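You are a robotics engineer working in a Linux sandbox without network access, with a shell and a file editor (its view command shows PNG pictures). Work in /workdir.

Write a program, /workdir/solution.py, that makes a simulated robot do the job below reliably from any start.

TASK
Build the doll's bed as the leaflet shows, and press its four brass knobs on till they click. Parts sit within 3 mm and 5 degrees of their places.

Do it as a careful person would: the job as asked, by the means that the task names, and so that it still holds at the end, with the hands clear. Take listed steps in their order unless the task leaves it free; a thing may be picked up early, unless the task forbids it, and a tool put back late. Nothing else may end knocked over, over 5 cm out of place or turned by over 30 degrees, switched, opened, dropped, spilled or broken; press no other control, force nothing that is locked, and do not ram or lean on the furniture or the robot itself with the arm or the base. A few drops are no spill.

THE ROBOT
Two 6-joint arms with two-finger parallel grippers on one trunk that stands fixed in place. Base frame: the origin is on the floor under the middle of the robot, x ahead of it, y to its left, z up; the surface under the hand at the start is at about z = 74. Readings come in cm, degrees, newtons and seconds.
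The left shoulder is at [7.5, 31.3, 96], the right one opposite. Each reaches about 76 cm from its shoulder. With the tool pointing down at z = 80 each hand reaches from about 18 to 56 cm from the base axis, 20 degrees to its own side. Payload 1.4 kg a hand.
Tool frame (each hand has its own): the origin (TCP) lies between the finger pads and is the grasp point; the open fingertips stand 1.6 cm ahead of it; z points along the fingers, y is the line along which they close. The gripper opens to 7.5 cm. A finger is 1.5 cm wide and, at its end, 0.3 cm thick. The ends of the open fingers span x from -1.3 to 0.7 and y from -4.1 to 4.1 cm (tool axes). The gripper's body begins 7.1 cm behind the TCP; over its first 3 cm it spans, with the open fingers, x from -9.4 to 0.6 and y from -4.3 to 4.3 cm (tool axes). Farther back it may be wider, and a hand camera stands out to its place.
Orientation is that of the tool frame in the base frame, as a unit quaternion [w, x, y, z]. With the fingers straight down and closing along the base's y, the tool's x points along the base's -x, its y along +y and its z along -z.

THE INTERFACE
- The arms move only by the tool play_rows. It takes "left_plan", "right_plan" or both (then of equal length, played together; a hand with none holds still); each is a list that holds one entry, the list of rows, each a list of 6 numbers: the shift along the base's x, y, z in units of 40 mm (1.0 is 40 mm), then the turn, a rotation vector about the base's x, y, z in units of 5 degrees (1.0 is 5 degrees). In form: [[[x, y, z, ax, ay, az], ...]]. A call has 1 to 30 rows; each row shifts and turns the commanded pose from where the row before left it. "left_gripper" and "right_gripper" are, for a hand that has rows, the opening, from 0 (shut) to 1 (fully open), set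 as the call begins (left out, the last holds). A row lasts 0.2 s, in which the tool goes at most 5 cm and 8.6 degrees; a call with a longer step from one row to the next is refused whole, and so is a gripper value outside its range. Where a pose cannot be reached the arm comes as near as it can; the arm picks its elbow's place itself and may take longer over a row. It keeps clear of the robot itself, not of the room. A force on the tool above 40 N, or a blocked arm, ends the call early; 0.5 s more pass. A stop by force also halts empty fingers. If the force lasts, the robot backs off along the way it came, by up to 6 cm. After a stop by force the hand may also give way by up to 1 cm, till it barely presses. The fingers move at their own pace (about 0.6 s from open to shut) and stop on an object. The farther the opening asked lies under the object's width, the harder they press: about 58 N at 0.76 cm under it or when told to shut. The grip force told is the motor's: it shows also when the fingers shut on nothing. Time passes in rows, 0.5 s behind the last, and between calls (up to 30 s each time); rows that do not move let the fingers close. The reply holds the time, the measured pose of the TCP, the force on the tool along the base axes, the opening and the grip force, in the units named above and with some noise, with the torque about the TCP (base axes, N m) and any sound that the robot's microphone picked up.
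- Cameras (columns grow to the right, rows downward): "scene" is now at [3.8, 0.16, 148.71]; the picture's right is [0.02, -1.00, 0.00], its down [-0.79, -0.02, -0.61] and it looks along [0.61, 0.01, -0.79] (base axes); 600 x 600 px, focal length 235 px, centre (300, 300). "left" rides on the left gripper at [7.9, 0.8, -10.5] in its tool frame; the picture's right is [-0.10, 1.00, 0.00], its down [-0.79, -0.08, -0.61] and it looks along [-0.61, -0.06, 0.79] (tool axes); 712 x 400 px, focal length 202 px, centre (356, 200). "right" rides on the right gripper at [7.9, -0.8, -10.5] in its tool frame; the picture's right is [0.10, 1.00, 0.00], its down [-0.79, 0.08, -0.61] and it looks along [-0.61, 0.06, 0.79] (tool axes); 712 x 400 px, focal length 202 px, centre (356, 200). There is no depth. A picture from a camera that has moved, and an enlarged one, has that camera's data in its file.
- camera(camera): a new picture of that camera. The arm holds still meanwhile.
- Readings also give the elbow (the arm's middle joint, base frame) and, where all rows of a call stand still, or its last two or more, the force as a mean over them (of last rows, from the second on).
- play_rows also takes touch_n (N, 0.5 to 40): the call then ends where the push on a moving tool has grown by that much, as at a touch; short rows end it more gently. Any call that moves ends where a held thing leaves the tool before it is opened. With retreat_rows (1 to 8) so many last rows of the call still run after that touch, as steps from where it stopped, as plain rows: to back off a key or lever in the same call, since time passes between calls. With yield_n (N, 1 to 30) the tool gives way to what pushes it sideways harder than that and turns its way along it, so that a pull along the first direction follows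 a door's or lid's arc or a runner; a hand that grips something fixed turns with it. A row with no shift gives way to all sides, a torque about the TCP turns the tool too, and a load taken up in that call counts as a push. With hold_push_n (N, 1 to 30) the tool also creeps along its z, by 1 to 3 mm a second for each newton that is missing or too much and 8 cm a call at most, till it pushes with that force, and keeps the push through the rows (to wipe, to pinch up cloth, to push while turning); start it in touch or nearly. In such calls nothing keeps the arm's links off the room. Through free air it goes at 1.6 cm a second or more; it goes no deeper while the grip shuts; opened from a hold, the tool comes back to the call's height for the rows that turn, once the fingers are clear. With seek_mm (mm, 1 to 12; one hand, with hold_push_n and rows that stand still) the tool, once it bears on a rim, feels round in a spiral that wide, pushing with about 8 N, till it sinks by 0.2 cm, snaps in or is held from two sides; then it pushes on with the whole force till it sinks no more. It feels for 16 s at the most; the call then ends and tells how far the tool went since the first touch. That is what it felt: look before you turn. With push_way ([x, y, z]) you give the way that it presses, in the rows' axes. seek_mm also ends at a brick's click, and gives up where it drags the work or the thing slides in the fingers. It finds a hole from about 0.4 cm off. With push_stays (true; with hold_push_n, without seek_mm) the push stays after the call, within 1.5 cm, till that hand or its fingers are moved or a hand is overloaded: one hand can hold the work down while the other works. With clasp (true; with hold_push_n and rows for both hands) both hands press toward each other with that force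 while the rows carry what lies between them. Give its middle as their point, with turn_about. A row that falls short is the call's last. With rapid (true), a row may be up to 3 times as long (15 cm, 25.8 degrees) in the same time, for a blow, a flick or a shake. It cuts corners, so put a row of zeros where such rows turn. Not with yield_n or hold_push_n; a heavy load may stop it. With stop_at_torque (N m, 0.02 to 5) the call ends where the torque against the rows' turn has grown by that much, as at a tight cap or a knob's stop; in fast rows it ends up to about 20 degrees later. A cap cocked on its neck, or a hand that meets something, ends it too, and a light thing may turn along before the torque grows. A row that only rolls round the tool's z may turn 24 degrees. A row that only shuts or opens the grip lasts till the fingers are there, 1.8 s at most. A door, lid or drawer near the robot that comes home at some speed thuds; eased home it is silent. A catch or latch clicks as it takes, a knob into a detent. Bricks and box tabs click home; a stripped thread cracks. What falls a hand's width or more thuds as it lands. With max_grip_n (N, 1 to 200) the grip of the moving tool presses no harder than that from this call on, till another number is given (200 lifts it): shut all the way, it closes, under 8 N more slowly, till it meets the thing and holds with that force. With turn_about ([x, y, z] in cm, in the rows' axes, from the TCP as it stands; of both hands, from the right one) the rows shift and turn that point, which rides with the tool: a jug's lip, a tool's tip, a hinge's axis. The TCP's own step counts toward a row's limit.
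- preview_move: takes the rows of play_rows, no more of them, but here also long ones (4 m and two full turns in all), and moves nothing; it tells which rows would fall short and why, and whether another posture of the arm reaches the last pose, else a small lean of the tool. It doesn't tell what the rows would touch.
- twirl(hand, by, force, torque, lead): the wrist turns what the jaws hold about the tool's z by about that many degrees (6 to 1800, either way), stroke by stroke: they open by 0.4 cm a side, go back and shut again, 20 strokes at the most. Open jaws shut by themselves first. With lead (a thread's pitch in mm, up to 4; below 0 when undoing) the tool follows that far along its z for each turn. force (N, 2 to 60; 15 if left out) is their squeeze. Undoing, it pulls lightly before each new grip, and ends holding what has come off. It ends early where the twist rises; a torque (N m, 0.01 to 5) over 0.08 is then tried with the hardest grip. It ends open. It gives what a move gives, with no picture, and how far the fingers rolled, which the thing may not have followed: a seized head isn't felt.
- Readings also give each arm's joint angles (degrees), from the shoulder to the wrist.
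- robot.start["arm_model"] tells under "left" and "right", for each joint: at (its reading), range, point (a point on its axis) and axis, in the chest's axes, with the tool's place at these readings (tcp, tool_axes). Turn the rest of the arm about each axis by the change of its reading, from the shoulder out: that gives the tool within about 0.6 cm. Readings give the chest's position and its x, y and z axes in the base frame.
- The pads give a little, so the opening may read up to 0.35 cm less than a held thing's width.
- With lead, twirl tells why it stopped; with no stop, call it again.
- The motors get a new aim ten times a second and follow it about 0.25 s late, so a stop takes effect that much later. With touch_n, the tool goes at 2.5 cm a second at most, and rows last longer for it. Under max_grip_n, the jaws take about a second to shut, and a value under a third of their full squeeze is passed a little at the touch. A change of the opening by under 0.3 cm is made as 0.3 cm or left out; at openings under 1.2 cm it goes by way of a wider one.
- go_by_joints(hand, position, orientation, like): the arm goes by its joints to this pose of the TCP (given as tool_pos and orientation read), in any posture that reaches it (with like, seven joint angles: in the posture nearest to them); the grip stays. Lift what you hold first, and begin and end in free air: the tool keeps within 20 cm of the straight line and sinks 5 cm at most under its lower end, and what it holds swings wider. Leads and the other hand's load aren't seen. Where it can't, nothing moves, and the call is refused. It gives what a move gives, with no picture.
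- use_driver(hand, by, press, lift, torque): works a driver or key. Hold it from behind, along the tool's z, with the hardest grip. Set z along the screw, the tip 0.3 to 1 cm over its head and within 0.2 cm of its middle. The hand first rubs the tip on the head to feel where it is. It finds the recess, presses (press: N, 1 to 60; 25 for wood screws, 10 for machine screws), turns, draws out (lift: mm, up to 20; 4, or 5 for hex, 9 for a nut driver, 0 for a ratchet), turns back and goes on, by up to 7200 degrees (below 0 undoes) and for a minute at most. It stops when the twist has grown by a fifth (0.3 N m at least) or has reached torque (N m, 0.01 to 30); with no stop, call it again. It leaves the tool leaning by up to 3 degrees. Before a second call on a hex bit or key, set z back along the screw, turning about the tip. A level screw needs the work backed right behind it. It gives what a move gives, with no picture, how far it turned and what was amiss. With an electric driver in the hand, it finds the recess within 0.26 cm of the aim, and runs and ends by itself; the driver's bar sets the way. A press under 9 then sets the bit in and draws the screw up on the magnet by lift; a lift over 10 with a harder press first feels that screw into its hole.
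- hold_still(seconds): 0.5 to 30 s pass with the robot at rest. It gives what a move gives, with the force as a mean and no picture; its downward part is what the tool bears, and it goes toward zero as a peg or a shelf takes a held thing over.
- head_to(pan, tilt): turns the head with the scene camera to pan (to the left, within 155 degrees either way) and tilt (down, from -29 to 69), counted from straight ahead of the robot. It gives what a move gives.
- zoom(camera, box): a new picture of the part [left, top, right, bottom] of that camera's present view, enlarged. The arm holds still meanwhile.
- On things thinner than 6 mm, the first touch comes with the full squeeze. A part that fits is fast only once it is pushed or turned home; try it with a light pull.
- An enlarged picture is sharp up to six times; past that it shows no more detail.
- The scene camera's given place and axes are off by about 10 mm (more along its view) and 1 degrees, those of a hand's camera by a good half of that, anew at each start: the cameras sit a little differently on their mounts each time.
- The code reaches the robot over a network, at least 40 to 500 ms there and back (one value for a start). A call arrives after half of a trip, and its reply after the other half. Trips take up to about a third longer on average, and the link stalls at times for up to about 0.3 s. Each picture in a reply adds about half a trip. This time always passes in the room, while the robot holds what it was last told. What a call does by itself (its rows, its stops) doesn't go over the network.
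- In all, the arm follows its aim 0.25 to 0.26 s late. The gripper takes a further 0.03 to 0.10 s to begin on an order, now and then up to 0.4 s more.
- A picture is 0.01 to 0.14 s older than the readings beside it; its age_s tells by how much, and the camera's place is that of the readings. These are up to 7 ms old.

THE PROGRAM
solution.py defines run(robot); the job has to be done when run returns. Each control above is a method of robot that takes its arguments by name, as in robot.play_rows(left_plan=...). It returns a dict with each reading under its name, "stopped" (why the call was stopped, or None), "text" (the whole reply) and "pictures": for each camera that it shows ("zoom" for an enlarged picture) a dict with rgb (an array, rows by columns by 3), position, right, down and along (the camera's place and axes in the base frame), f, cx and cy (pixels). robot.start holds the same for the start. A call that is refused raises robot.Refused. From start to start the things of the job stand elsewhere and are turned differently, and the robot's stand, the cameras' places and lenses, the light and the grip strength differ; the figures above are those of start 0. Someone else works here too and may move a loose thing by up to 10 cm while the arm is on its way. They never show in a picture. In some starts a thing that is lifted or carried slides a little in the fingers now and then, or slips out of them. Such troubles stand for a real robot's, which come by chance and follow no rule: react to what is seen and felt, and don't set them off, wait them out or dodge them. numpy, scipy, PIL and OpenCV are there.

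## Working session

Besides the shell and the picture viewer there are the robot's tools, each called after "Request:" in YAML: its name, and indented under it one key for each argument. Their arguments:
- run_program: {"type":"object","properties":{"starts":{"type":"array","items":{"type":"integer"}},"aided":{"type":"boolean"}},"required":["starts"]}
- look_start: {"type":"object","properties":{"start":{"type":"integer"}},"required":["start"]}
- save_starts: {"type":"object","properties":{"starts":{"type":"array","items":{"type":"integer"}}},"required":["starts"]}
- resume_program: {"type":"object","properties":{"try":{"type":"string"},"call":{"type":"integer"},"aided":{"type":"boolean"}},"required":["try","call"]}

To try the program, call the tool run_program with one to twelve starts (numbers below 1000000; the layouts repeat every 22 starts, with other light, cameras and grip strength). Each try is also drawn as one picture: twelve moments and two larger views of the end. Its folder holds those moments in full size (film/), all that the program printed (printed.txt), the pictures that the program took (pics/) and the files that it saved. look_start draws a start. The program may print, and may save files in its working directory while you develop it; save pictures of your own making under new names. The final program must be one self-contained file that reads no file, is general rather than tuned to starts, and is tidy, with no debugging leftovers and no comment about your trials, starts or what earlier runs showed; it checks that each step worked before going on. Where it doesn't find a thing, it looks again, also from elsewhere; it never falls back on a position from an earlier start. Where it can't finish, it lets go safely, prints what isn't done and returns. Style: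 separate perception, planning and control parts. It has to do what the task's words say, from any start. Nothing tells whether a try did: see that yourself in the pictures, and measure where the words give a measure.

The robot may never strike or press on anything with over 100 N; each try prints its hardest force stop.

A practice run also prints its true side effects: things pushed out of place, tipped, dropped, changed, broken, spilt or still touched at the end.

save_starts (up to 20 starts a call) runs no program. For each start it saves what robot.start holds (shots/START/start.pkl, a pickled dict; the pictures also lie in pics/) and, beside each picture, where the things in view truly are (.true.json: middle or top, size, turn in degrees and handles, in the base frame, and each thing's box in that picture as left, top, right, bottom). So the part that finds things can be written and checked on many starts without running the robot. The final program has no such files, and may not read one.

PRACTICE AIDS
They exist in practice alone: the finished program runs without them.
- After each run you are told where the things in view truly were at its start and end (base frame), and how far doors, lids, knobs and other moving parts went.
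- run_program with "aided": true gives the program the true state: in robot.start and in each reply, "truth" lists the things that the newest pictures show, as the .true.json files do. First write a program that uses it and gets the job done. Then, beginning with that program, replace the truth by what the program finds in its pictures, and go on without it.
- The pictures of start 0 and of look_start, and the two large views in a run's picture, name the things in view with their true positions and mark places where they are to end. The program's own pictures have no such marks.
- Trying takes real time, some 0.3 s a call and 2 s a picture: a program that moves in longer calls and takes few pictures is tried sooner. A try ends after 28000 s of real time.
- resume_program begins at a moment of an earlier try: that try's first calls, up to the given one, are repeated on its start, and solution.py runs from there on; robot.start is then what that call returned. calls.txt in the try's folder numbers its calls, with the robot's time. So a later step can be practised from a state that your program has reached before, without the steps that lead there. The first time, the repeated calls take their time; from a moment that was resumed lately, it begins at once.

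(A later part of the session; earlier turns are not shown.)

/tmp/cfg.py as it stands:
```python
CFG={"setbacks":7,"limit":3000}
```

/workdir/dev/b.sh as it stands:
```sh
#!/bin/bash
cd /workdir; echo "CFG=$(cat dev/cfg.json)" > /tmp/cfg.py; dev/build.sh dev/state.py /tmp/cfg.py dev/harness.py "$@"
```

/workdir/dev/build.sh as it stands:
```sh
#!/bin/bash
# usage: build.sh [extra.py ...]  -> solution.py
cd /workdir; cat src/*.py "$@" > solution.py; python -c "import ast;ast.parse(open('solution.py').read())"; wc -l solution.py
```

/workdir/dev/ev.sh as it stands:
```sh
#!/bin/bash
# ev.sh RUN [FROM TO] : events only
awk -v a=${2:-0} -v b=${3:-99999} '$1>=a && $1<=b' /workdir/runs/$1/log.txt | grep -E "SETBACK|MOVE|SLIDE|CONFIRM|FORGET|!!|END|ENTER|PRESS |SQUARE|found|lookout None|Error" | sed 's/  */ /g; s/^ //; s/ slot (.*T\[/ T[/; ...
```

View /tmp/l.png

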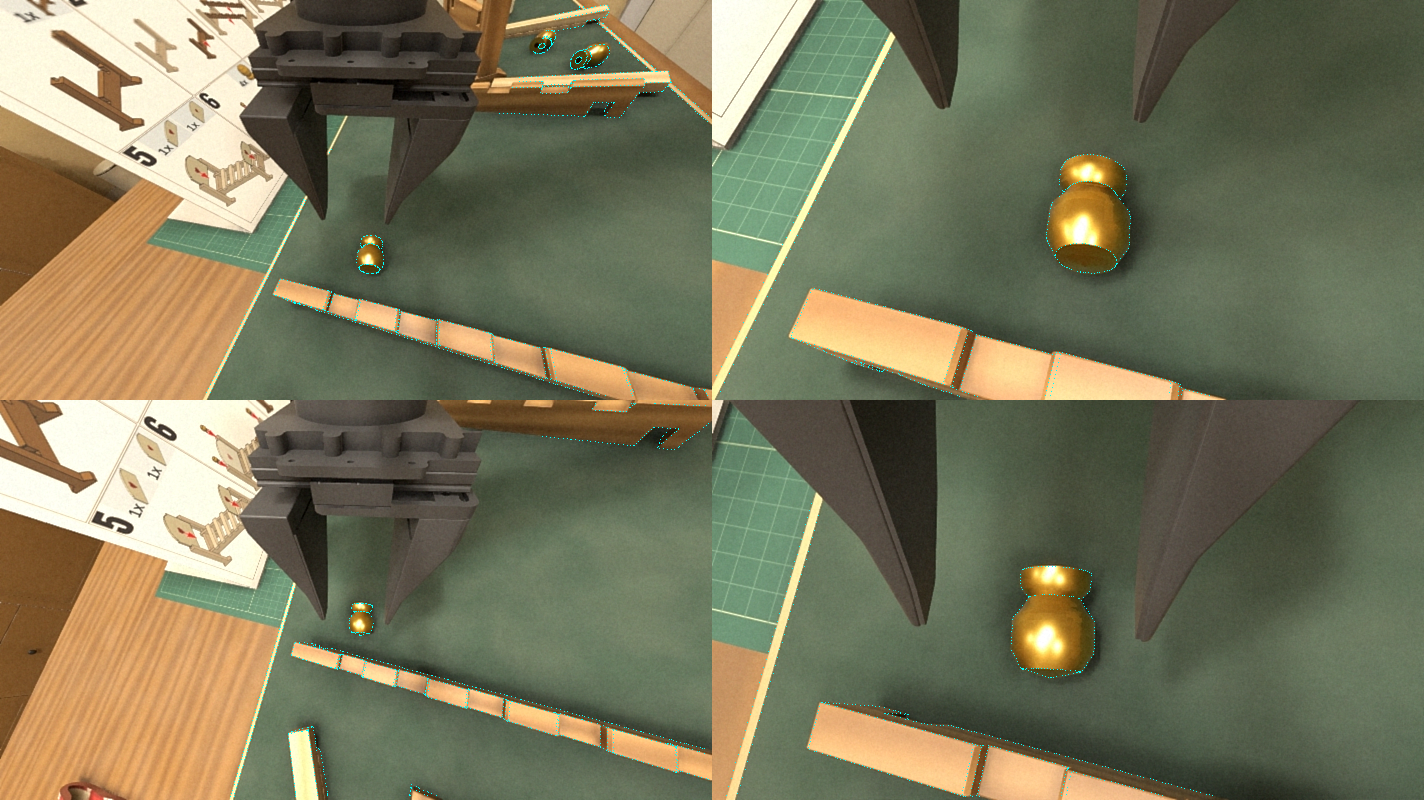

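```bash
cd /workdir && cp -r src bak/src_050; grep -c -E "MOVE (short|tall) end .*-> park" runs/04*/log.txt | grep -v ":0" | head; echo '{"setbacks":7,"limit":700,"stage":3,"resume":["049_start158",54]}' > dev/cfg.json; bash dev/b.sh
```

```text
runs/045_start142/log.txt:1
runs/046_start164/log.txt:1
3478 solution.py
```

Request:
resume_program:
  try: "049_start158"
  call: 54

```text
start 158: the program ran to its end; ended at 337 s after 160 calls; force stops 0; side effects: none; picture: runs/050_start158/film.png
truly, at the start (base frame, cm): short bed end middle [39.7, -21.5, 81.5], turned 15.0 degrees; side rail middle [47.5, 10.5, 76.4], turned 0.0 degrees; side rail middle [47.5, 15.2, 76.4], turned 0.0 degrees; bed slat middle [36.4, 32.2, 75.6], turned 82.0 degrees; bed slat middle [36.6, 2.2, 75.6], turned -140.0 degrees; bed slat middle [42.0, 30.9, 75.6], turned -96.0 degrees; bed slat middle [63.1, 25.9, 75.6], turned -128.0 degrees; bed slat middle [55.3, 26.0, 75.6], turned -90.0 degrees; tall heart panel middle [48.5, -46.0, 81.0], turned -90.0 degrees; short heart panel middle [48.5, -41.0, 78.5], turned -90.0 degrees; bed knob middle [33.6, -50.8, 76.0], turned -90.0 degrees; bed knob middle [37.7, -55.9, 75.1], turned 76.0 degrees; bed knob middle [28.8, -17.1, 75.1], turned 173.0 degrees; bed knob middle [31.6, -27.8, 76.0], turned -25.0 degrees; green felt board middle [49.0, -10.0, 74.4], turned -90.0 degrees; tall bed end middle [56.0, 3.5, 83.5], turned -90.0 degrees
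truly, at the end (base frame, cm): short bed end middle [41.6, -25.4, 81.5], turned 90.0 degrees; side rail middle [47.3, -11.9, 80.9], turned 91.0 degrees; side rail middle [47.5, 15.2, 76.4], turned 0.0 degrees; bed slat middle [36.4, 32.2, 75.6], turned 82.0 degrees; bed slat middle [37.3, -38.9, 75.6], turned -139.0 degrees; bed slat middle [42.0, 30.9, 75.6], turned -96.0 degrees; bed slat middle [63.1, 25.9, 75.6], turned -128.0 degrees; bed slat middle [55.3, 26.0, 75.6], turned -90.0 degrees; tall heart panel middle [48.5, -46.0, 81.0], turned -90.0 degrees; short heart panel middle [48.5, -41.0, 78.5], turned -90.0 degrees; bed knob middle [49.9, -33.8, 76.0], turned -69.0 degrees; green felt board middle [49.0, -10.0, 74.4], turned -90.0 degrees; tall bed end middle [41.3, 1.6, 83.5], turned -90.0 degrees; panel holder middle [48.5, -43.5, 76.3], turned -90.0 degrees; doll bed leaflet middle [83.4, -10.7, 87.3], turned -78.0 degrees
stopped calls 214 pics 71 real 401 cpu 46
```

```bash
cd /workdir && bash dev/ev.sh 050_start158 | cut -c1-150; echo '{"setbacks":7,"limit":3000}' > dev/cfg.json; bash dev/b.sh
```

```text
54 MOVE tall end (56.1,3.0 y-1.3) -> tall end (41.2,1.2 y-1.3) left cost 2.1 lean 30
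82 CONFIRM True tall end (41.2,1.2 y-1.1) slot (41.2,1.2 y-1.3) 
82 MOVE short end (39.1,-21.9 y103.8) -> park (41.9,-11.6,75.1 y4.6) right cost 4.3 lean 0
94 MOVE knob (37.4,-26.1,76.0 y-82.0 t87.8) -> park (48.5,-33.9,76.2 y-25.5 t90.0) right cost 4.1 lean 2
105 MOVE short end (41.8,-11.5 y-175.3) -> short end (40.6,-25.3 y-1.4) right cost 1.2 lean 0
142 CONFIRM True short end (40.8,-25.4 y-0.9) slot (40.7,-25.4 y-1.2) 
142 MOVE rail (47.5,10.1 y178.7) -> far rail (46.8,-12.0,79.3 y89.0) right cost 1.9 lean 30
T 180 CONFIRM False far rail (46.8,-12.1,80.0 y89.3 t2.9) slot (46.8,-12.1,79.3 y89.1) [ 0.0 -0.0 0.0 -0.0 -0. 1.4 ] 
185 SLIDE (1, 0, 1) [-0. -0.3 -0. ] [0.0 0.0 0.0 0.0 0. 1.4 ]
197 CONFIRM False far rail (46.8,-12.2,80.0 y89.2 t3.0) slot (46.8,-12.1,79.3 y89.1) [ 0.0 -0.0 0.0 -0.1 0.0 1.4] 
202 SLIDE (1, 0, -1) [0.0 0.4 0. ] [ 0.0 0.0 0.0 -0.1 0.0 1.4]
214 CONFIRM True far rail (46.8,-12.1,79.3 y89.3 t0.3) slot (46.8,-12.1,79.3 y89.2) [ 0.0 -0.0 -0.0 -0.0 0.0 0.0] 
214 END stopped
3478 solution.py
```

Request:
run_program:
  starts: [183,186,166,168,169,170,171,172,173,175,180,187]

```text
start 183: the program ran to its end; ended at 1366 s after 941 calls; force stops 0; side effects: none; picture: runs/051_start183/film.png
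truly, at the start (base frame, cm): short bed end middle [50.0, -21.5, 81.5], turned -90.0 degrees; side rail middle [51.3, -3.8, 76.4], turned -131.0 degrees; side rail middle [51.7, 24.9, 76.4], turned 7.0 degrees; bed slat middle [34.2, 4.9, 75.6], turned 63.0 degrees; bed slat middle [63.2, 37.8, 75.6], turned 93.0 degrees; bed slat middle [35.7, 39.3, 75.6], turned 64.0 degrees; bed slat middle [42.7, 19.5, 75.6], turned -177.0 degrees; bed slat middle [55.3, 36.0, 75.6], turned -90.0 degrees; tall heart panel middle [48.5, -36.0, 81.0], turned -90.0 degrees; short heart panel middle [48.5, -31.0, 78.5], turned -90.0 degrees; bed knob middle [29.4, -20.3, 75.1], turned 12.0 degrees; bed knob middle [29.0, -43.0, 75.1], turned 137.0 degrees; bed knob middle [37.0, -14.5, 76.0], turned -150.0 degrees; bed knob middle [50.8, -47.7, 75.1], turned -106.0 degrees; panel holder middle [48.5, -33.5, 76.3], turned -90.0 degrees; green felt board middle [49.0, 0.0, 74.4], turned -90.0 degrees
truly, at the end (base frame, cm): short bed end middle [41.8, -20.1, 81.5], turned -89.0 degrees; side rail middle [47.4, -6.5, 80.9], turned -89.0 degrees; side rail middle [35.8, -6.7, 80.9], turned -89.0 degrees; bed slat middle [41.5, -1.8, 82.0], turned -179.0 degrees; bed slat middle [41.5, -6.6, 82.0], turned 1.0 degrees; bed slat middle [41.4, 3.0, 82.0], turned 1.0 degrees; bed slat middle [41.7, -16.2, 82.0], turned -179.0 degrees; bed slat middle [41.6, -11.4, 82.0], turned -179.0 degrees; tall heart panel middle [41.3, 6.8, 87.9], turned -89.0 degrees; short heart panel middle [41.9, -20.1, 85.4], turned -89.0 degrees; bed knob middle [32.9, 6.8, 92.8], turned 52.0 degrees; bed knob middle [50.3, -19.9, 88.8], turned -44.0 degrees; bed knob middle [49.9, 7.0, 92.8], turned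 -122.0 degrees; bed knob middle [33.3, -20.2, 88.8], turned 53.0 degrees
undone [] calls 941 pics 487 real 2354 cpu 278

start 186: the program ran to its end; ended at 1716 s after 1009 calls; force stops 0; side effects: none; picture: runs/051_start186/film.png
truly, at the start (base frame, cm): short bed end middle [43.7, -10.5, 81.5], turned 112.0 degrees; side rail middle [47.5, 10.5, 76.4], turned 0.0 degrees; side rail middle [54.8, 16.1, 76.4], turned -3.0 degrees; bed slat middle [29.1, 34.1, 75.0], turned 82.0 degrees; bed slat middle [39.7, 26.0, 75.6], turned -90.0 degrees; bed slat middle [62.4, 31.3, 75.6], turned -102.0 degrees; bed slat middle [50.1, 26.0, 75.6], turned -90.0 degrees; bed slat middle [45.8, 27.2, 75.6], turned -93.0 degrees; tall heart panel middle [48.5, -46.0, 81.0], turned -90.0 degrees; short heart panel middle [48.5, -41.0, 78.5], turned -90.0 degrees; bed knob middle [29.7, -34.4, 75.3], turned -137.0 degrees; bed knob middle [61.8, -27.6, 76.0], turned 177.0 degrees; bed knob middle [29.6, -7.1, 75.1], turned -101.0 degrees; bed knob middle [29.7, -15.6, 75.1], turned 115.0 degrees; panel holder middle [48.5, -43.5, 76.3], turned -90.0 degrees
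truly, at the end (base frame, cm): short bed end middle [41.1, -25.3, 81.5], turned 89.0 degrees; side rail middle [47.0, -11.8, 80.9], turned 90.0 degrees; side rail middle [35.4, -11.8, 80.9], turned -90.0 degrees; bed slat middle [41.1, -16.6, 82.0], turned 180.0 degrees; bed slat middle [41.3, -2.2, 82.0], turned 0.0 degrees; bed slat middle [41.1, -11.8, 82.0], turned 180.0 degrees; bed slat middle [41.2, -7.0, 82.0], turned 0.0 degrees; bed slat middle [41.1, -21.4, 82.0], turned 0.0 degrees; tall heart panel middle [41.3, 1.6, 87.9], turned -90.0 degrees; short heart panel middle [41.1, -25.4, 85.4], turned -91.0 degrees; bed knob middle [32.7, 1.7, 92.8], turned -158.0 degrees; bed knob middle [49.7, 1.6, 92.8], turned 16.0 degrees; bed knob middle [49.6, -25.4, 88.8], turned -129.0 degrees; bed knob middle [32.6, -25.2, 88.8], turned -126.0 degrees
undone [] calls 1009 pics 478 real 2652 cpu 271

start 166: the program ran to its end; ended at 1401 s after 933 calls; force stops 0; side effects: none; picture: runs/051_start166/film.png
truly, at the start (base frame, cm): short bed end middle [44.5, -13.7, 81.5], turned 103.0 degrees; side rail middle [52.5, 15.5, 76.4], turned 0.0 degrees; side rail middle [52.5, 20.2, 76.4], turned 0.0 degrees; bed slat middle [37.5, 38.0, 75.6], turned -69.0 degrees; bed slat middle [45.9, 5.5, 75.6], turned 85.0 degrees; bed slat middle [62.5, 40.3, 74.7], turned 0.0 degrees; bed slat middle [63.4, 30.8, 75.6], turned -9.0 degrees; bed slat middle [45.4, 29.6, 75.6], turned 103.0 degrees; tall heart panel middle [53.5, -41.0, 81.0], turned -90.0 degrees; short heart panel middle [53.5, -36.0, 78.5], turned -90.0 degrees; bed knob middle [57.6, -2.5, 76.0], turned -26.0 degrees; bed knob middle [57.0, -15.5, 76.0], turned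 -13.0 degrees; bed knob middle [36.2, -2.4, 76.0], turned -144.0 degrees; bed knob middle [39.9, -34.7, 76.0], turned -160.0 degrees; panel holder middle [53.5, -38.5, 76.3], turned -90.0 degrees
truly, at the end (base frame, cm): short bed end middle [46.1, -21.8, 81.5], turned 90.0 degrees; side rail middle [40.3, -8.3, 80.9], turned -90.0 degrees; side rail middle [51.9, -8.3, 80.9], turned 90.0 degrees; bed slat middle [46.2, 1.3, 82.0], turned 0.0 degrees; bed slat middle [46.2, -3.5, 82.0], turned 180.0 degrees; bed slat middle [46.1, -8.3, 82.0], turned 0.0 degrees; bed slat middle [46.1, -13.1, 82.0], turned 0.0 degrees; bed slat middle [46.0, -17.9, 82.0], turned 180.0 degrees; tall heart panel middle [46.3, 5.1, 87.9], turned -90.0 degrees; short heart panel middle [46.1, -21.8, 85.4], turned -90.0 degrees; bed knob middle [54.7, 5.2, 92.8], turned 134.0 degrees; bed knob middle [37.6, -21.7, 88.8], turned 169.0 degrees; bed knob middle [37.7, 5.2, 92.8], turned -172.0 degrees; bed knob middle [54.6, -21.9, 88.8], turned -144.0 degrees
undone [] calls 933 pics 454 real 2234 cpu 251

start 168: the program ran to its end; ended at 1351 s after 923 calls; force stops 0; side effects: none; picture: runs/051_start168/film.png
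truly, at the start (base frame, cm): short bed end middle [53.4, -4.6, 81.5], turned -141.0 degrees; side rail middle [52.5, 30.5, 76.4], turned 0.0 degrees; side rail middle [52.5, 35.2, 76.4], turned 0.0 degrees; bed slat middle [40.5, 20.4, 75.6], turned -33.0 degrees; bed slat middle [43.7, 47.7, 75.6], turned -102.0 degrees; bed slat middle [49.9, 46.0, 75.6], turned -90.0 degrees; bed slat middle [55.1, 46.0, 75.6], turned -90.0 degrees; bed slat middle [67.1, 42.0, 75.6], turned 166.0 degrees; tall heart panel middle [53.5, -26.0, 81.0], turned -90.0 degrees; short heart panel middle [53.5, -21.0, 78.5], turned -90.0 degrees; bed knob middle [58.0, -38.1, 75.1], turned 81.0 degrees; bed knob middle [42.3, 0.8, 76.0], turned 167.0 degrees; bed knob middle [41.4, -9.2, 76.0], turned 110.0 degrees; bed knob middle [40.6, -20.8, 76.0], turned 176.0 degrees; panel holder middle [53.5, -23.5, 76.3], turned -90.0 degrees; tall bed end middle [61.0, 23.5, 83.5], turned -90.0 degrees
truly, at the end (base frame, cm): short bed end middle [46.9, -11.2, 81.5], turned -88.0 degrees; side rail middle [52.3, 2.5, 80.9], turned 92.0 degrees; side rail middle [40.7, 2.1, 80.9], turned -88.0 degrees; bed slat middle [46.3, 11.9, 82.0], turned 2.0 degrees; bed slat middle [46.8, -7.3, 82.0], turned -178.0 degrees; bed slat middle [46.4, 7.1, 82.0], turned -178.0 degrees; bed slat middle [46.6, -2.5, 82.0], turned -178.0 degrees; bed slat middle [46.5, 2.3, 82.0], turned -178.0 degrees; tall heart panel middle [46.1, 15.8, 87.9], turned -88.0 degrees; short heart panel middle [47.0, -11.2, 85.4], turned -88.0 degrees; bed knob middle [38.4, -11.6, 88.8], turned 43.0 degrees; bed knob middle [55.4, -10.9, 88.8], turned 108.0 degrees; bed knob middle [54.6, 16.1, 92.8], turned -108.0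 degrees; bed knob middle [37.6, 15.5, 92.8], turned -125.0 degrees
undone [] calls 923 pics 457 real 2333 cpu 248

start 169: the program ran to its end; ended at 1423 s after 1060 calls; force stops 0; side effects: none; picture: runs/051_start169/film.png
truly, at the start (base frame, cm): short bed end middle [50.0, -31.5, 81.5], turned -90.0 degrees; side rail middle [47.5, 10.5, 76.4], turned 0.0 degrees; side rail middle [52.2, -12.6, 76.4], turned 2.0 degrees; bed slat middle [29.1, 15.7, 74.7], turned -90.0 degrees; bed slat middle [46.1, 33.2, 75.6], turned -159.0 degrees; bed slat middle [47.0, -1.9, 75.6], turned -176.0 degrees; bed slat middle [64.9, 27.5, 75.6], turned -108.0 degrees; bed slat middle [32.9, 32.4, 75.6], turned -114.0 degrees; tall heart panel middle [48.5, -46.0, 81.0], turned -90.0 degrees; short heart panel middle [48.5, -41.0, 78.5], turned -90.0 degrees; bed knob middle [46.6, -24.0, 76.0], turned -39.0 degrees; bed knob middle [38.0, -50.3, 76.0], turned -81.0 degrees; bed knob middle [45.7, -19.1, 76.0], turned 25.0 degrees; bed knob middle [38.7, -23.6, 76.0], turned -21.0 degrees; panel holder middle [48.5, -43.5, 76.3], turned -90.0 degrees; tall bed end middle [56.0, 3.5, 83.5], turned -90.0 degrees
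truly, at the end (base frame, cm): short bed end middle [40.4, -26.3, 81.5], turned -92.0 degrees; side rail middle [34.9, -12.6, 80.9], turned 89.0 degrees; side rail middle [46.6, -13.0, 80.9], turned 88.0 degrees; bed slat middle [40.4, -22.4, 82.0], turned -2.0 degrees; bed slat middle [40.7, -17.6, 82.0], turned 178.0 degrees; bed slat middle [41.0, -8.0, 82.0], turned 178.0 degrees; bed slat middle [40.8, -12.8, 82.0], turned 178.0 degrees; bed slat middle [41.0, -3.2, 82.0], turned 178.0 degrees; tall heart panel middle [41.0, 0.7, 87.9], turned -91.0 degrees; short heart panel middle [40.4, -26.3, 85.4], turned -92.0 degrees; bed knob middle [32.6, 0.9, 92.8], turned -110.0 degrees; bed knob middle [48.9, -26.6, 88.8], turned -138.0 degrees; bed knob middle [49.6, 0.5, 92.8], turned -137.0 degrees; bed knob middle [31.9, -26.0, 88.8], turned -124.0 degrees
undone [] calls 1060 pics 523 real 2566 cpu 313

start 170: the program ran to its end; ended at 1359 s after 853 calls; force stops 0; side effects: none; picture: runs/051_start170/film.png
truly, at the start (base frame, cm): short bed end middle [39.5, -42.7, 81.5], turned 78.0 degrees; side rail middle [47.8, -13.3, 76.4], turned 174.0 degrees; side rail middle [47.5, 5.2, 76.4], turned 0.0 degrees; bed slat middle [34.3, 21.1, 75.6], turned 84.0 degrees; bed slat middle [39.7, 16.0, 75.6], turned -90.0 degrees; bed slat middle [44.9, 16.0, 75.6], turned -90.0 degrees; bed slat middle [61.5, 16.6, 75.6], turned 79.0 degrees; bed slat middle [55.3, 16.0, 75.6], turned -90.0 degrees; tall heart panel middle [48.5, -56.0, 81.0], turned -90.0 degrees; short heart panel middle [48.5, -51.0, 78.5], turned -90.0 degrees; bed knob middle [35.5, -5.4, 76.0], turned 178.0 degrees; bed knob middle [40.4, -34.4, 76.0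], turned 106.0 degrees; bed knob middle [38.8, -27.6, 76.0], turned -82.0 degrees; green felt board middle [49.0, -20.0, 74.4], turned -90.0 degrees; tall bed end middle [56.0, -6.5, 83.5], turned -90.0 degrees; panel holder middle [48.5, -53.5, 76.3], turned -90.0 degrees
truly, at the end (base frame, cm): short bed end middle [41.5, -29.4, 81.5], turned 90.0 degrees; side rail middle [47.2, -15.8, 80.9], turned -90.0 degrees; side rail middle [35.6, -15.9, 80.9], turned 90.0 degrees; bed slat middle [41.3, -6.3, 82.0], turned -179.0 degrees; bed slat middle [41.5, -25.4, 82.0], turned -180.0 degrees; bed slat middle [41.4, -11.1, 82.0], turned 1.0 degrees; bed slat middle [41.4, -15.8, 82.0], turned -179.0 degrees; bed slat middle [41.4, -20.7, 82.0], turned 0.0 degrees; tall heart panel middle [41.3, -2.4, 87.9], turned -90.0 degrees; short heart panel middle [41.6, -29.3, 85.4], turned -90.0 degrees; bed knob middle [49.8, -2.3, 92.8], turned 172.0 degrees; bed knob middle [50.0, -29.3, 88.8], turned -138.0 degrees; bed knob middle [32.8, -2.4, 92.8], turned -115.0 degrees; bed knob middle [33.0, -29.4, 88.8], turned -142.0 degrees
undone [] calls 853 pics 449 real 2317 cpu 256

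start 171: the program ran to its end; ended at 1410 s after 859 calls; force stops 0; side effects: none; picture: runs/051_start171/film.png
truly, at the start (base frame, cm): short bed end middle [63.0, -15.6, 81.5], turned 73.0 degrees; side rail middle [52.5, 20.5, 76.4], turned 0.0 degrees; side rail middle [52.5, 25.2, 76.4], turned 0.0 degrees; bed slat middle [39.5, 36.0, 75.6], turned -90.0 degrees; bed slat middle [44.7, 36.0, 75.6], turned -90.0 degrees; bed slat middle [49.9, 36.0, 75.6], turned -90.0 degrees; bed slat middle [55.1, 36.0, 75.6], turned -90.0 degrees; bed slat middle [65.2, 37.6, 75.6], turned -132.0 degrees; tall heart panel middle [53.5, -36.0, 81.0], turned -90.0 degrees; short heart panel middle [53.5, -31.0, 78.5], turned -90.0 degrees; bed knob middle [42.4, -46.2, 75.1], turned 89.0 degrees; bed knob middle [48.0, -7.0, 76.0], turned 173.0 degrees; bed knob middle [41.5, -20.9, 76.0], turned 101.0 degrees; bed knob middle [48.7, -25.5, 76.0], turned 96.0 degrees; panel holder middle [53.5, -33.5, 76.3], turned -90.0 degrees; green felt board middle [54.0, 0.0, 74.4], turned -90.0 degrees
truly, at the end (base frame, cm): short bed end middle [46.3, -15.5, 81.5], turned 90.0 degrees; side rail middle [40.5, -2.0, 80.9], turned -90.0 degrees; side rail middle [52.1, -1.9, 80.9], turned 90.0 degrees; bed slat middle [46.2, 7.6, 82.0], turned -179.0 degrees; bed slat middle [46.4, -11.6, 82.0], turned -179.0 degrees; bed slat middle [46.2, 2.9, 82.0], turned -180.0 degrees; bed slat middle [46.3, -6.7, 82.0], turned -180.0 degrees; bed slat middle [46.2, -2.0, 82.0], turned -180.0 degrees; tall heart panel middle [46.2, 11.5, 87.9], turned -90.0 degrees; short heart panel middle [46.4, -15.4, 85.4], turned -90.0 degrees; bed knob middle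 [54.8, -15.4, 88.8], turned -152.0 degrees; bed knob middle [54.7, 11.6, 92.8], turned -133.0 degrees; bed knob middle [37.8, -15.5, 88.8], turned -133.0 degrees; bed knob middle [37.7, 11.5, 92.8], turned 171.0 degrees
undone [] calls 859 pics 448 real 2410 cpu 255

start 172: the program ran to its end; ended at 1819 s after 1005 calls; force stops 0; side effects: none; picture: runs/051_start172/film.png
truly, at the start (base frame, cm): short bed end middle [57.0, -2.9, 81.5], turned -107.0 degrees; side rail middle [52.5, 25.5, 76.4], turned 0.0 degrees; side rail middle [52.5, 30.2, 76.4], turned 0.0 degrees; bed slat middle [39.9, 45.0, 75.6], turned 80.0 degrees; bed slat middle [44.7, 41.0, 75.6], turned -90.0 degrees; bed slat middle [54.0, 44.5, 75.6], turned -114.0 degrees; bed slat middle [46.4, 15.4, 75.6], turned -98.0 degrees; bed slat middle [63.6, 45.9, 75.6], turned -63.0 degrees; tall heart panel middle [53.5, -31.0, 81.0], turned -90.0 degrees; short heart panel middle [53.5, -26.0, 78.5], turned -90.0 degrees; bed knob middle [43.1, -41.1, 75.1], turned 113.0 degrees; bed knob middle [42.2, -12.4, 76.0], turned -107.0 degrees; bed knob middle [41.9, -21.5, 76.0], turned 9.0 degrees; bed knob middle [54.4, -17.7, 76.0], turned -144.0 degrees; panel holder middle [53.5, -28.5, 76.3], turned -90.0 degrees; green felt board middle [54.0, 5.0, 74.4], turned -90.0 degrees
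truly, at the end (base frame, cm): short bed end middle [46.2, -10.2, 81.5], turned -90.0 degrees; side rail middle [52.1, 3.3, 80.9], turned 90.0 degrees; side rail middle [40.4, 3.2, 80.9], turned -90.0 degrees; bed slat middle [46.2, 12.8, 82.0], turned 0.0 degrees; bed slat middle [46.2, -6.4, 82.0], turned -180.0 degrees; bed slat middle [46.2, 8.1, 82.0], turned -180.0 degrees; bed slat middle [46.2, -1.6, 82.0], turned -180.0 degrees; bed slat middle [46.2, 3.3, 82.0], turned 0.0 degrees; tall heart panel middle [46.3, 16.7, 87.9], turned -90.0 degrees; short heart panel middle [46.2, -10.2, 85.4], turned -90.0 degrees; bed knob middle [54.7, 16.8, 92.8], turned -153.0 degrees; bed knob middle [54.7, -10.2, 88.8], turned 170.0 degrees; bed knob middle [37.7, 16.7, 92.8], turned -165.0 degrees; bed knob middle [37.7, -10.3, 88.8], turned 138.0 degrees
undone [] calls 1005 pics 502 real 2733 cpu 283

start 173: the program ran to its end; ended at 1355 s after 921 calls; force stops 0; side effects: none; picture: runs/051_start173/film.png
truly, at the start (base frame, cm): short bed end middle [58.6, -12.7, 81.5], turned -47.0 degrees; side rail middle [52.5, 25.5, 76.4], turned 0.0 degrees; side rail middle [69.8, 30.2, 76.4], turned -6.0 degrees; bed slat middle [35.3, 44.5, 75.4], turned -82.0 degrees; bed slat middle [44.7, 41.0, 75.6], turned -90.0 degrees; bed slat middle [48.7, 47.5, 75.6], turned 91.0 degrees; bed slat middle [55.1, 41.0, 75.6], turned -90.0 degrees; bed slat middle [67.4, 36.3, 75.6], turned 171.0 degrees; tall heart panel middle [53.5, -31.0, 81.0], turned -90.0 degrees; short heart panel middle [53.5, -26.0, 78.5], turned -90.0 degrees; bed knob middle [37.9, -2.5, 76.0], turned -101.0 degrees; bed knob middle [42.0, -16.6, 76.0], turned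 -120.0 degrees; bed knob middle [45.9, -1.4, 76.0], turned 41.0 degrees; bed knob middle [47.2, -40.7, 75.1], turned -94.0 degrees; panel holder middle [53.5, -28.5, 76.3], turned -90.0 degrees; tall bed end middle [61.0, 18.5, 83.5], turned -90.0 degrees
truly, at the end (base frame, cm): short bed end middle [46.9, -13.3, 81.5], turned -89.0 degrees; side rail middle [52.5, 0.3, 80.9], turned 91.0 degrees; side rail middle [40.9, 0.1, 80.9], turned -89.0 degrees; bed slat middle [46.7, -4.6, 82.0], turned -179.0 degrees; bed slat middle [46.5, 9.8, 82.0], turned -179.0 degrees; bed slat middle [46.8, -9.4, 82.0], turned 1.0 degrees; bed slat middle [46.5, 5.0, 82.0], turned -179.0 degrees; bed slat middle [46.6, 0.2, 82.0], turned -179.0 degrees; tall heart panel middle [46.4, 13.7, 87.9], turned -89.0 degrees; short heart panel middle [47.0, -13.3, 85.4], turned -89.0 degrees; bed knob middle [55.0, 13.9, 92.8], turned -124.0 degrees; bed knob middle [38.0, 13.5, 92.8], turned -64.0 degrees; bed knob middle [55.4, -13.1, 88.8], turned -103.0 degrees; bed knob middle [38.4, -13.5, 88.8], turned 145.0 degrees
undone [] calls 921 pics 459 real 2243 cpu 252

start 175: the program ran to its end; ended at 1328 s after 988 calls; force stops 0; side effects: none; picture: runs/051_start175/film.png
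truly, at the start (base frame, cm): short bed end middle [54.3, -15.0, 81.5], turned -151.0 degrees; side rail middle [52.5, 20.5, 76.4], turned 0.0 degrees; side rail middle [52.5, 25.2, 76.4], turned 0.0 degrees; bed slat middle [39.5, 36.0, 75.6], turned -90.0 degrees; bed slat middle [44.3, 43.3, 75.6], turned -100.0 degrees; bed slat middle [49.9, 36.0, 75.6], turned -90.0 degrees; bed slat middle [64.2, 35.2, 75.6], turned 153.0 degrees; bed slat middle [42.1, 11.2, 75.6], turned 155.0 degrees; tall heart panel middle [53.5, -36.0, 81.0], turned -90.0 degrees; short heart panel middle [53.5, -31.0, 78.5], turned -90.0 degrees; bed knob middle [37.8, -11.6, 76.0], turned -164.0 degrees; bed knob middle [52.7, 4.0, 76.0], turned -104.0 degrees; bed knob middle [51.1, -43.4, 76.0], turned 91.0 degrees; bed knob middle [43.3, -14.6, 76.0], turned 18.0 degrees; panel holder middle [53.5, -33.5, 76.3], turned -90.0 degrees
truly, at the end (base frame, cm): short bed end middle [45.9, -16.9, 81.5], turned -90.0 degrees; side rail middle [40.2, -3.4, 80.9], turned -90.0 degrees; side rail middle [51.8, -3.4, 80.9], turned 90.0 degrees; bed slat middle [45.9, 6.2, 82.0], turned -180.0 degrees; bed slat middle [46.0, -13.0, 82.0], turned -180.0 degrees; bed slat middle [46.0, 1.4, 82.0], turned -180.0 degrees; bed slat middle [45.9, -3.4, 82.0], turned -180.0 degrees; bed slat middle [46.0, -8.2, 82.0], turned -180.0 degrees; tall heart panel middle [45.9, 10.1, 87.9], turned -90.0 degrees; short heart panel middle [45.9, -16.8, 85.4], turned -90.0 degrees; bed knob middle [54.5, 10.1, 92.8], turned -153.0 degrees; bed knob middle [54.4, -16.8, 88.8], turned -166.0 degrees; bed knob middle [37.4, -16.9, 88.8], turned 162.0 degrees; bed knob middle [37.5, 10.1, 92.8], turned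 -162.0 degrees
undone [] calls 988 pics 480 real 2325 cpu 271

start 180: the program ran to its end; ended at 1303 s after 912 calls; force stops 0; side effects: none; picture: runs/051_start180/film.png
truly, at the start (base frame, cm): short bed end middle [39.7, -21.5, 81.5], turned 15.0 degrees; side rail middle [47.5, 10.5, 76.4], turned 0.0 degrees; side rail middle [47.5, 15.2, 76.4], turned 0.0 degrees; bed slat middle [36.4, 32.2, 75.6], turned 82.0 degrees; bed slat middle [36.6, 2.2, 75.6], turned -140.0 degrees; bed slat middle [42.0, 30.9, 75.6], turned -96.0 degrees; bed slat middle [63.1, 25.9, 75.6], turned -128.0 degrees; bed slat middle [55.3, 26.0, 75.6], turned -90.0 degrees; tall heart panel middle [48.5, -46.0, 81.0], turned -90.0 degrees; short heart panel middle [48.5, -41.0, 78.5], turned -90.0 degrees; bed knob middle [33.6, -50.8, 76.0], turned -90.0 degrees; bed knob middle [37.7, -55.9, 75.1], turned 76.0 degrees; bed knob middle [28.8, -17.1, 75.1], turned 173.0 degrees; bed knob middle [31.6, -27.8, 76.0], turned -25.0 degrees; green felt board middle [49.0, -10.0, 74.4], turned -90.0 degrees; tall bed end middle [56.0, 3.5, 83.5], turned -90.0 degrees
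truly, at the end (base frame, cm): short bed end middle [41.2, -25.4, 81.5], turned 89.0 degrees; side rail middle [47.0, -11.9, 80.9], turned 90.0 degrees; side rail middle [35.4, -11.8, 80.9], turned -90.0 degrees; bed slat middle [41.1, -2.3, 82.0], turned 0.0 degrees; bed slat middle [41.1, -21.4, 82.0], turned 180.0 degrees; bed slat middle [41.2, -7.1, 82.0], turned 180.0 degrees; bed slat middle [41.2, -11.9, 82.0], turned 180.0 degrees; bed slat middle [41.2, -16.7, 82.0], turned 0.0 degrees; tall heart panel middle [41.2, 1.6, 87.9], turned -90.0 degrees; short heart panel middle [41.1, -25.4, 85.4], turned -91.0 degrees; bed knob middle [32.7, -25.3, 88.8], turned -122.0 degrees; bed knob middle [32.7, 1.6, 92.8], turned -135.0 degrees; bed knob middle [49.7, -25.5, 88.8], turned 134.0 degrees; bed knob middle [49.7, 1.6, 92.8], turned -136.0 degrees
undone [] calls 912 pics 464 real 2293 cpu 275

start 187: the program ran to its end; ended at 1591 s after 932 calls; force stops 0; side effects: none; picture: runs/051_start187/film.png
truly, at the start (base frame, cm): short bed end middle [59.9, -5.2, 81.5], turned -80.0 degrees; side rail middle [47.5, 30.5, 76.4], turned 0.0 degrees; side rail middle [47.5, 35.2, 76.4], turned 0.0 degrees; bed slat middle [43.5, 52.3, 75.6], turned -88.0 degrees; bed slat middle [39.0, 47.3, 75.6], turned -86.0 degrees; bed slat middle [61.3, 47.5, 75.6], turned 102.0 degrees; bed slat middle [50.1, 46.0, 75.6], turned -90.0 degrees; bed slat middle [55.3, 46.0, 75.6], turned -90.0 degrees; tall heart panel middle [48.5, -26.0, 81.0], turned -90.0 degrees; short heart panel middle [48.5, -21.0, 78.5], turned -90.0 degrees; bed knob middle [29.2, 17.8, 75.1], turned -14.0 degrees; bed knob middle [34.5, 17.7, 76.0], turned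 -130.0 degrees; bed knob middle [41.5, -6.0, 76.0], turned 134.0 degrees; bed knob middle [31.8, 0.7, 76.0], turned -51.0 degrees; panel holder middle [48.5, -23.5, 76.3], turned -90.0 degrees; green felt board middle [49.0, 10.0, 74.4], turned -90.0 degrees
truly, at the end (base frame, cm): short bed end middle [41.4, -12.9, 81.5], turned -90.0 degrees; side rail middle [47.2, 0.6, 80.9], turned -90.0 degrees; side rail middle [35.6, 0.5, 80.9], turned -90.0 degrees; bed slat middle [41.4, -9.0, 82.0], turned -180.0 degrees; bed slat middle [41.4, 10.2, 82.0], turned -180.0 degrees; bed slat middle [41.3, 0.6, 82.0], turned 0.0 degrees; bed slat middle [41.4, 5.3, 82.0], turned -180.0 degrees; bed slat middle [41.4, -4.2, 82.0], turned -180.0 degrees; tall heart panel middle [41.4, 14.1, 87.9], turned -90.0 degrees; short heart panel middle [41.3, -12.9, 85.4], turned -90.0 degrees; bed knob middle [32.9, -12.9, 88.8], turned 78.0 degrees; bed knob middle [32.9, 14.1, 92.8], turned -165.0 degrees; bed knob middle [49.9, -12.9, 88.8], turned -136.0 degrees; bed knob middle [49.9, 14.1, 92.8], turned -106.0 degrees
undone [] calls 932 pics 469 real 2565 cpu 269
```

```bash
cd /workdir; ls; ls src; cat dev/build.sh; wc -l src/*.py; grep -c SETBACK runs/051_*/log.txt; grep SETBACK runs/051_*/log.txt | cut -c1-220
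```

```text
bak
dev
pics
runs
shots
solution.py
src
start0
a_geometry.py
b_models.py
b_robot.py
c_fit.py
d_find.py
e_world.py
f_grasps.py
g_plan.py
h_drive.py
i_hand.py
j_job.py
#!/bin/bash
# usage: build.sh [extra.py ...]  -> solution.py
cd /workdir; cat src/*.py "$@" > solution.py; python -c "import ast;ast.parse(open('solution.py').read())"; wc -l solution.py
   265 src/a_geometry.py
   117 src/b_models.py
   222 src/b_robot.py
   341 src/c_fit.py
   326 src/d_find.py
   341 src/e_world.py
   299 src/f_grasps.py
   488 src/g_plan.py
   198 src/h_drive.py
   431 src/i_hand.py
   284 src/j_job.py
  3312 total
runs/051_start166/log.txt:0
runs/051_start168/log.txt:1
runs/051_start169/log.txt:0
runs/051_start170/log.txt:1
runs/051_start171/log.txt:1
runs/051_start172/log.txt:1
runs/051_start173/log.txt:1
runs/051_start175/log.txt:0
runs/051_start180/log.txt:0
runs/051_start183/log.txt:0
runs/051_start186/log.txt:1
runs/051_start187/log.txt:0
runs/051_start168/log.txt:  45  100.1    SETBACK the knob isn't where it was
runs/051_start170/log.txt: 776 1232.9   SETBACK no knob was within reach
runs/051_start171/log.txt:  32   74.3    SETBACK the knob isn't where it was
runs/051_start172/log.txt: 463  851.1    SETBACK the slat isn't where it was
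runs/051_start173/log.txt:  33   78.5    SETBACK the knob isn't where it was
runs/051_start186/log.txt:  38   90.4    SETBACK the fingers didn't get the knob
```

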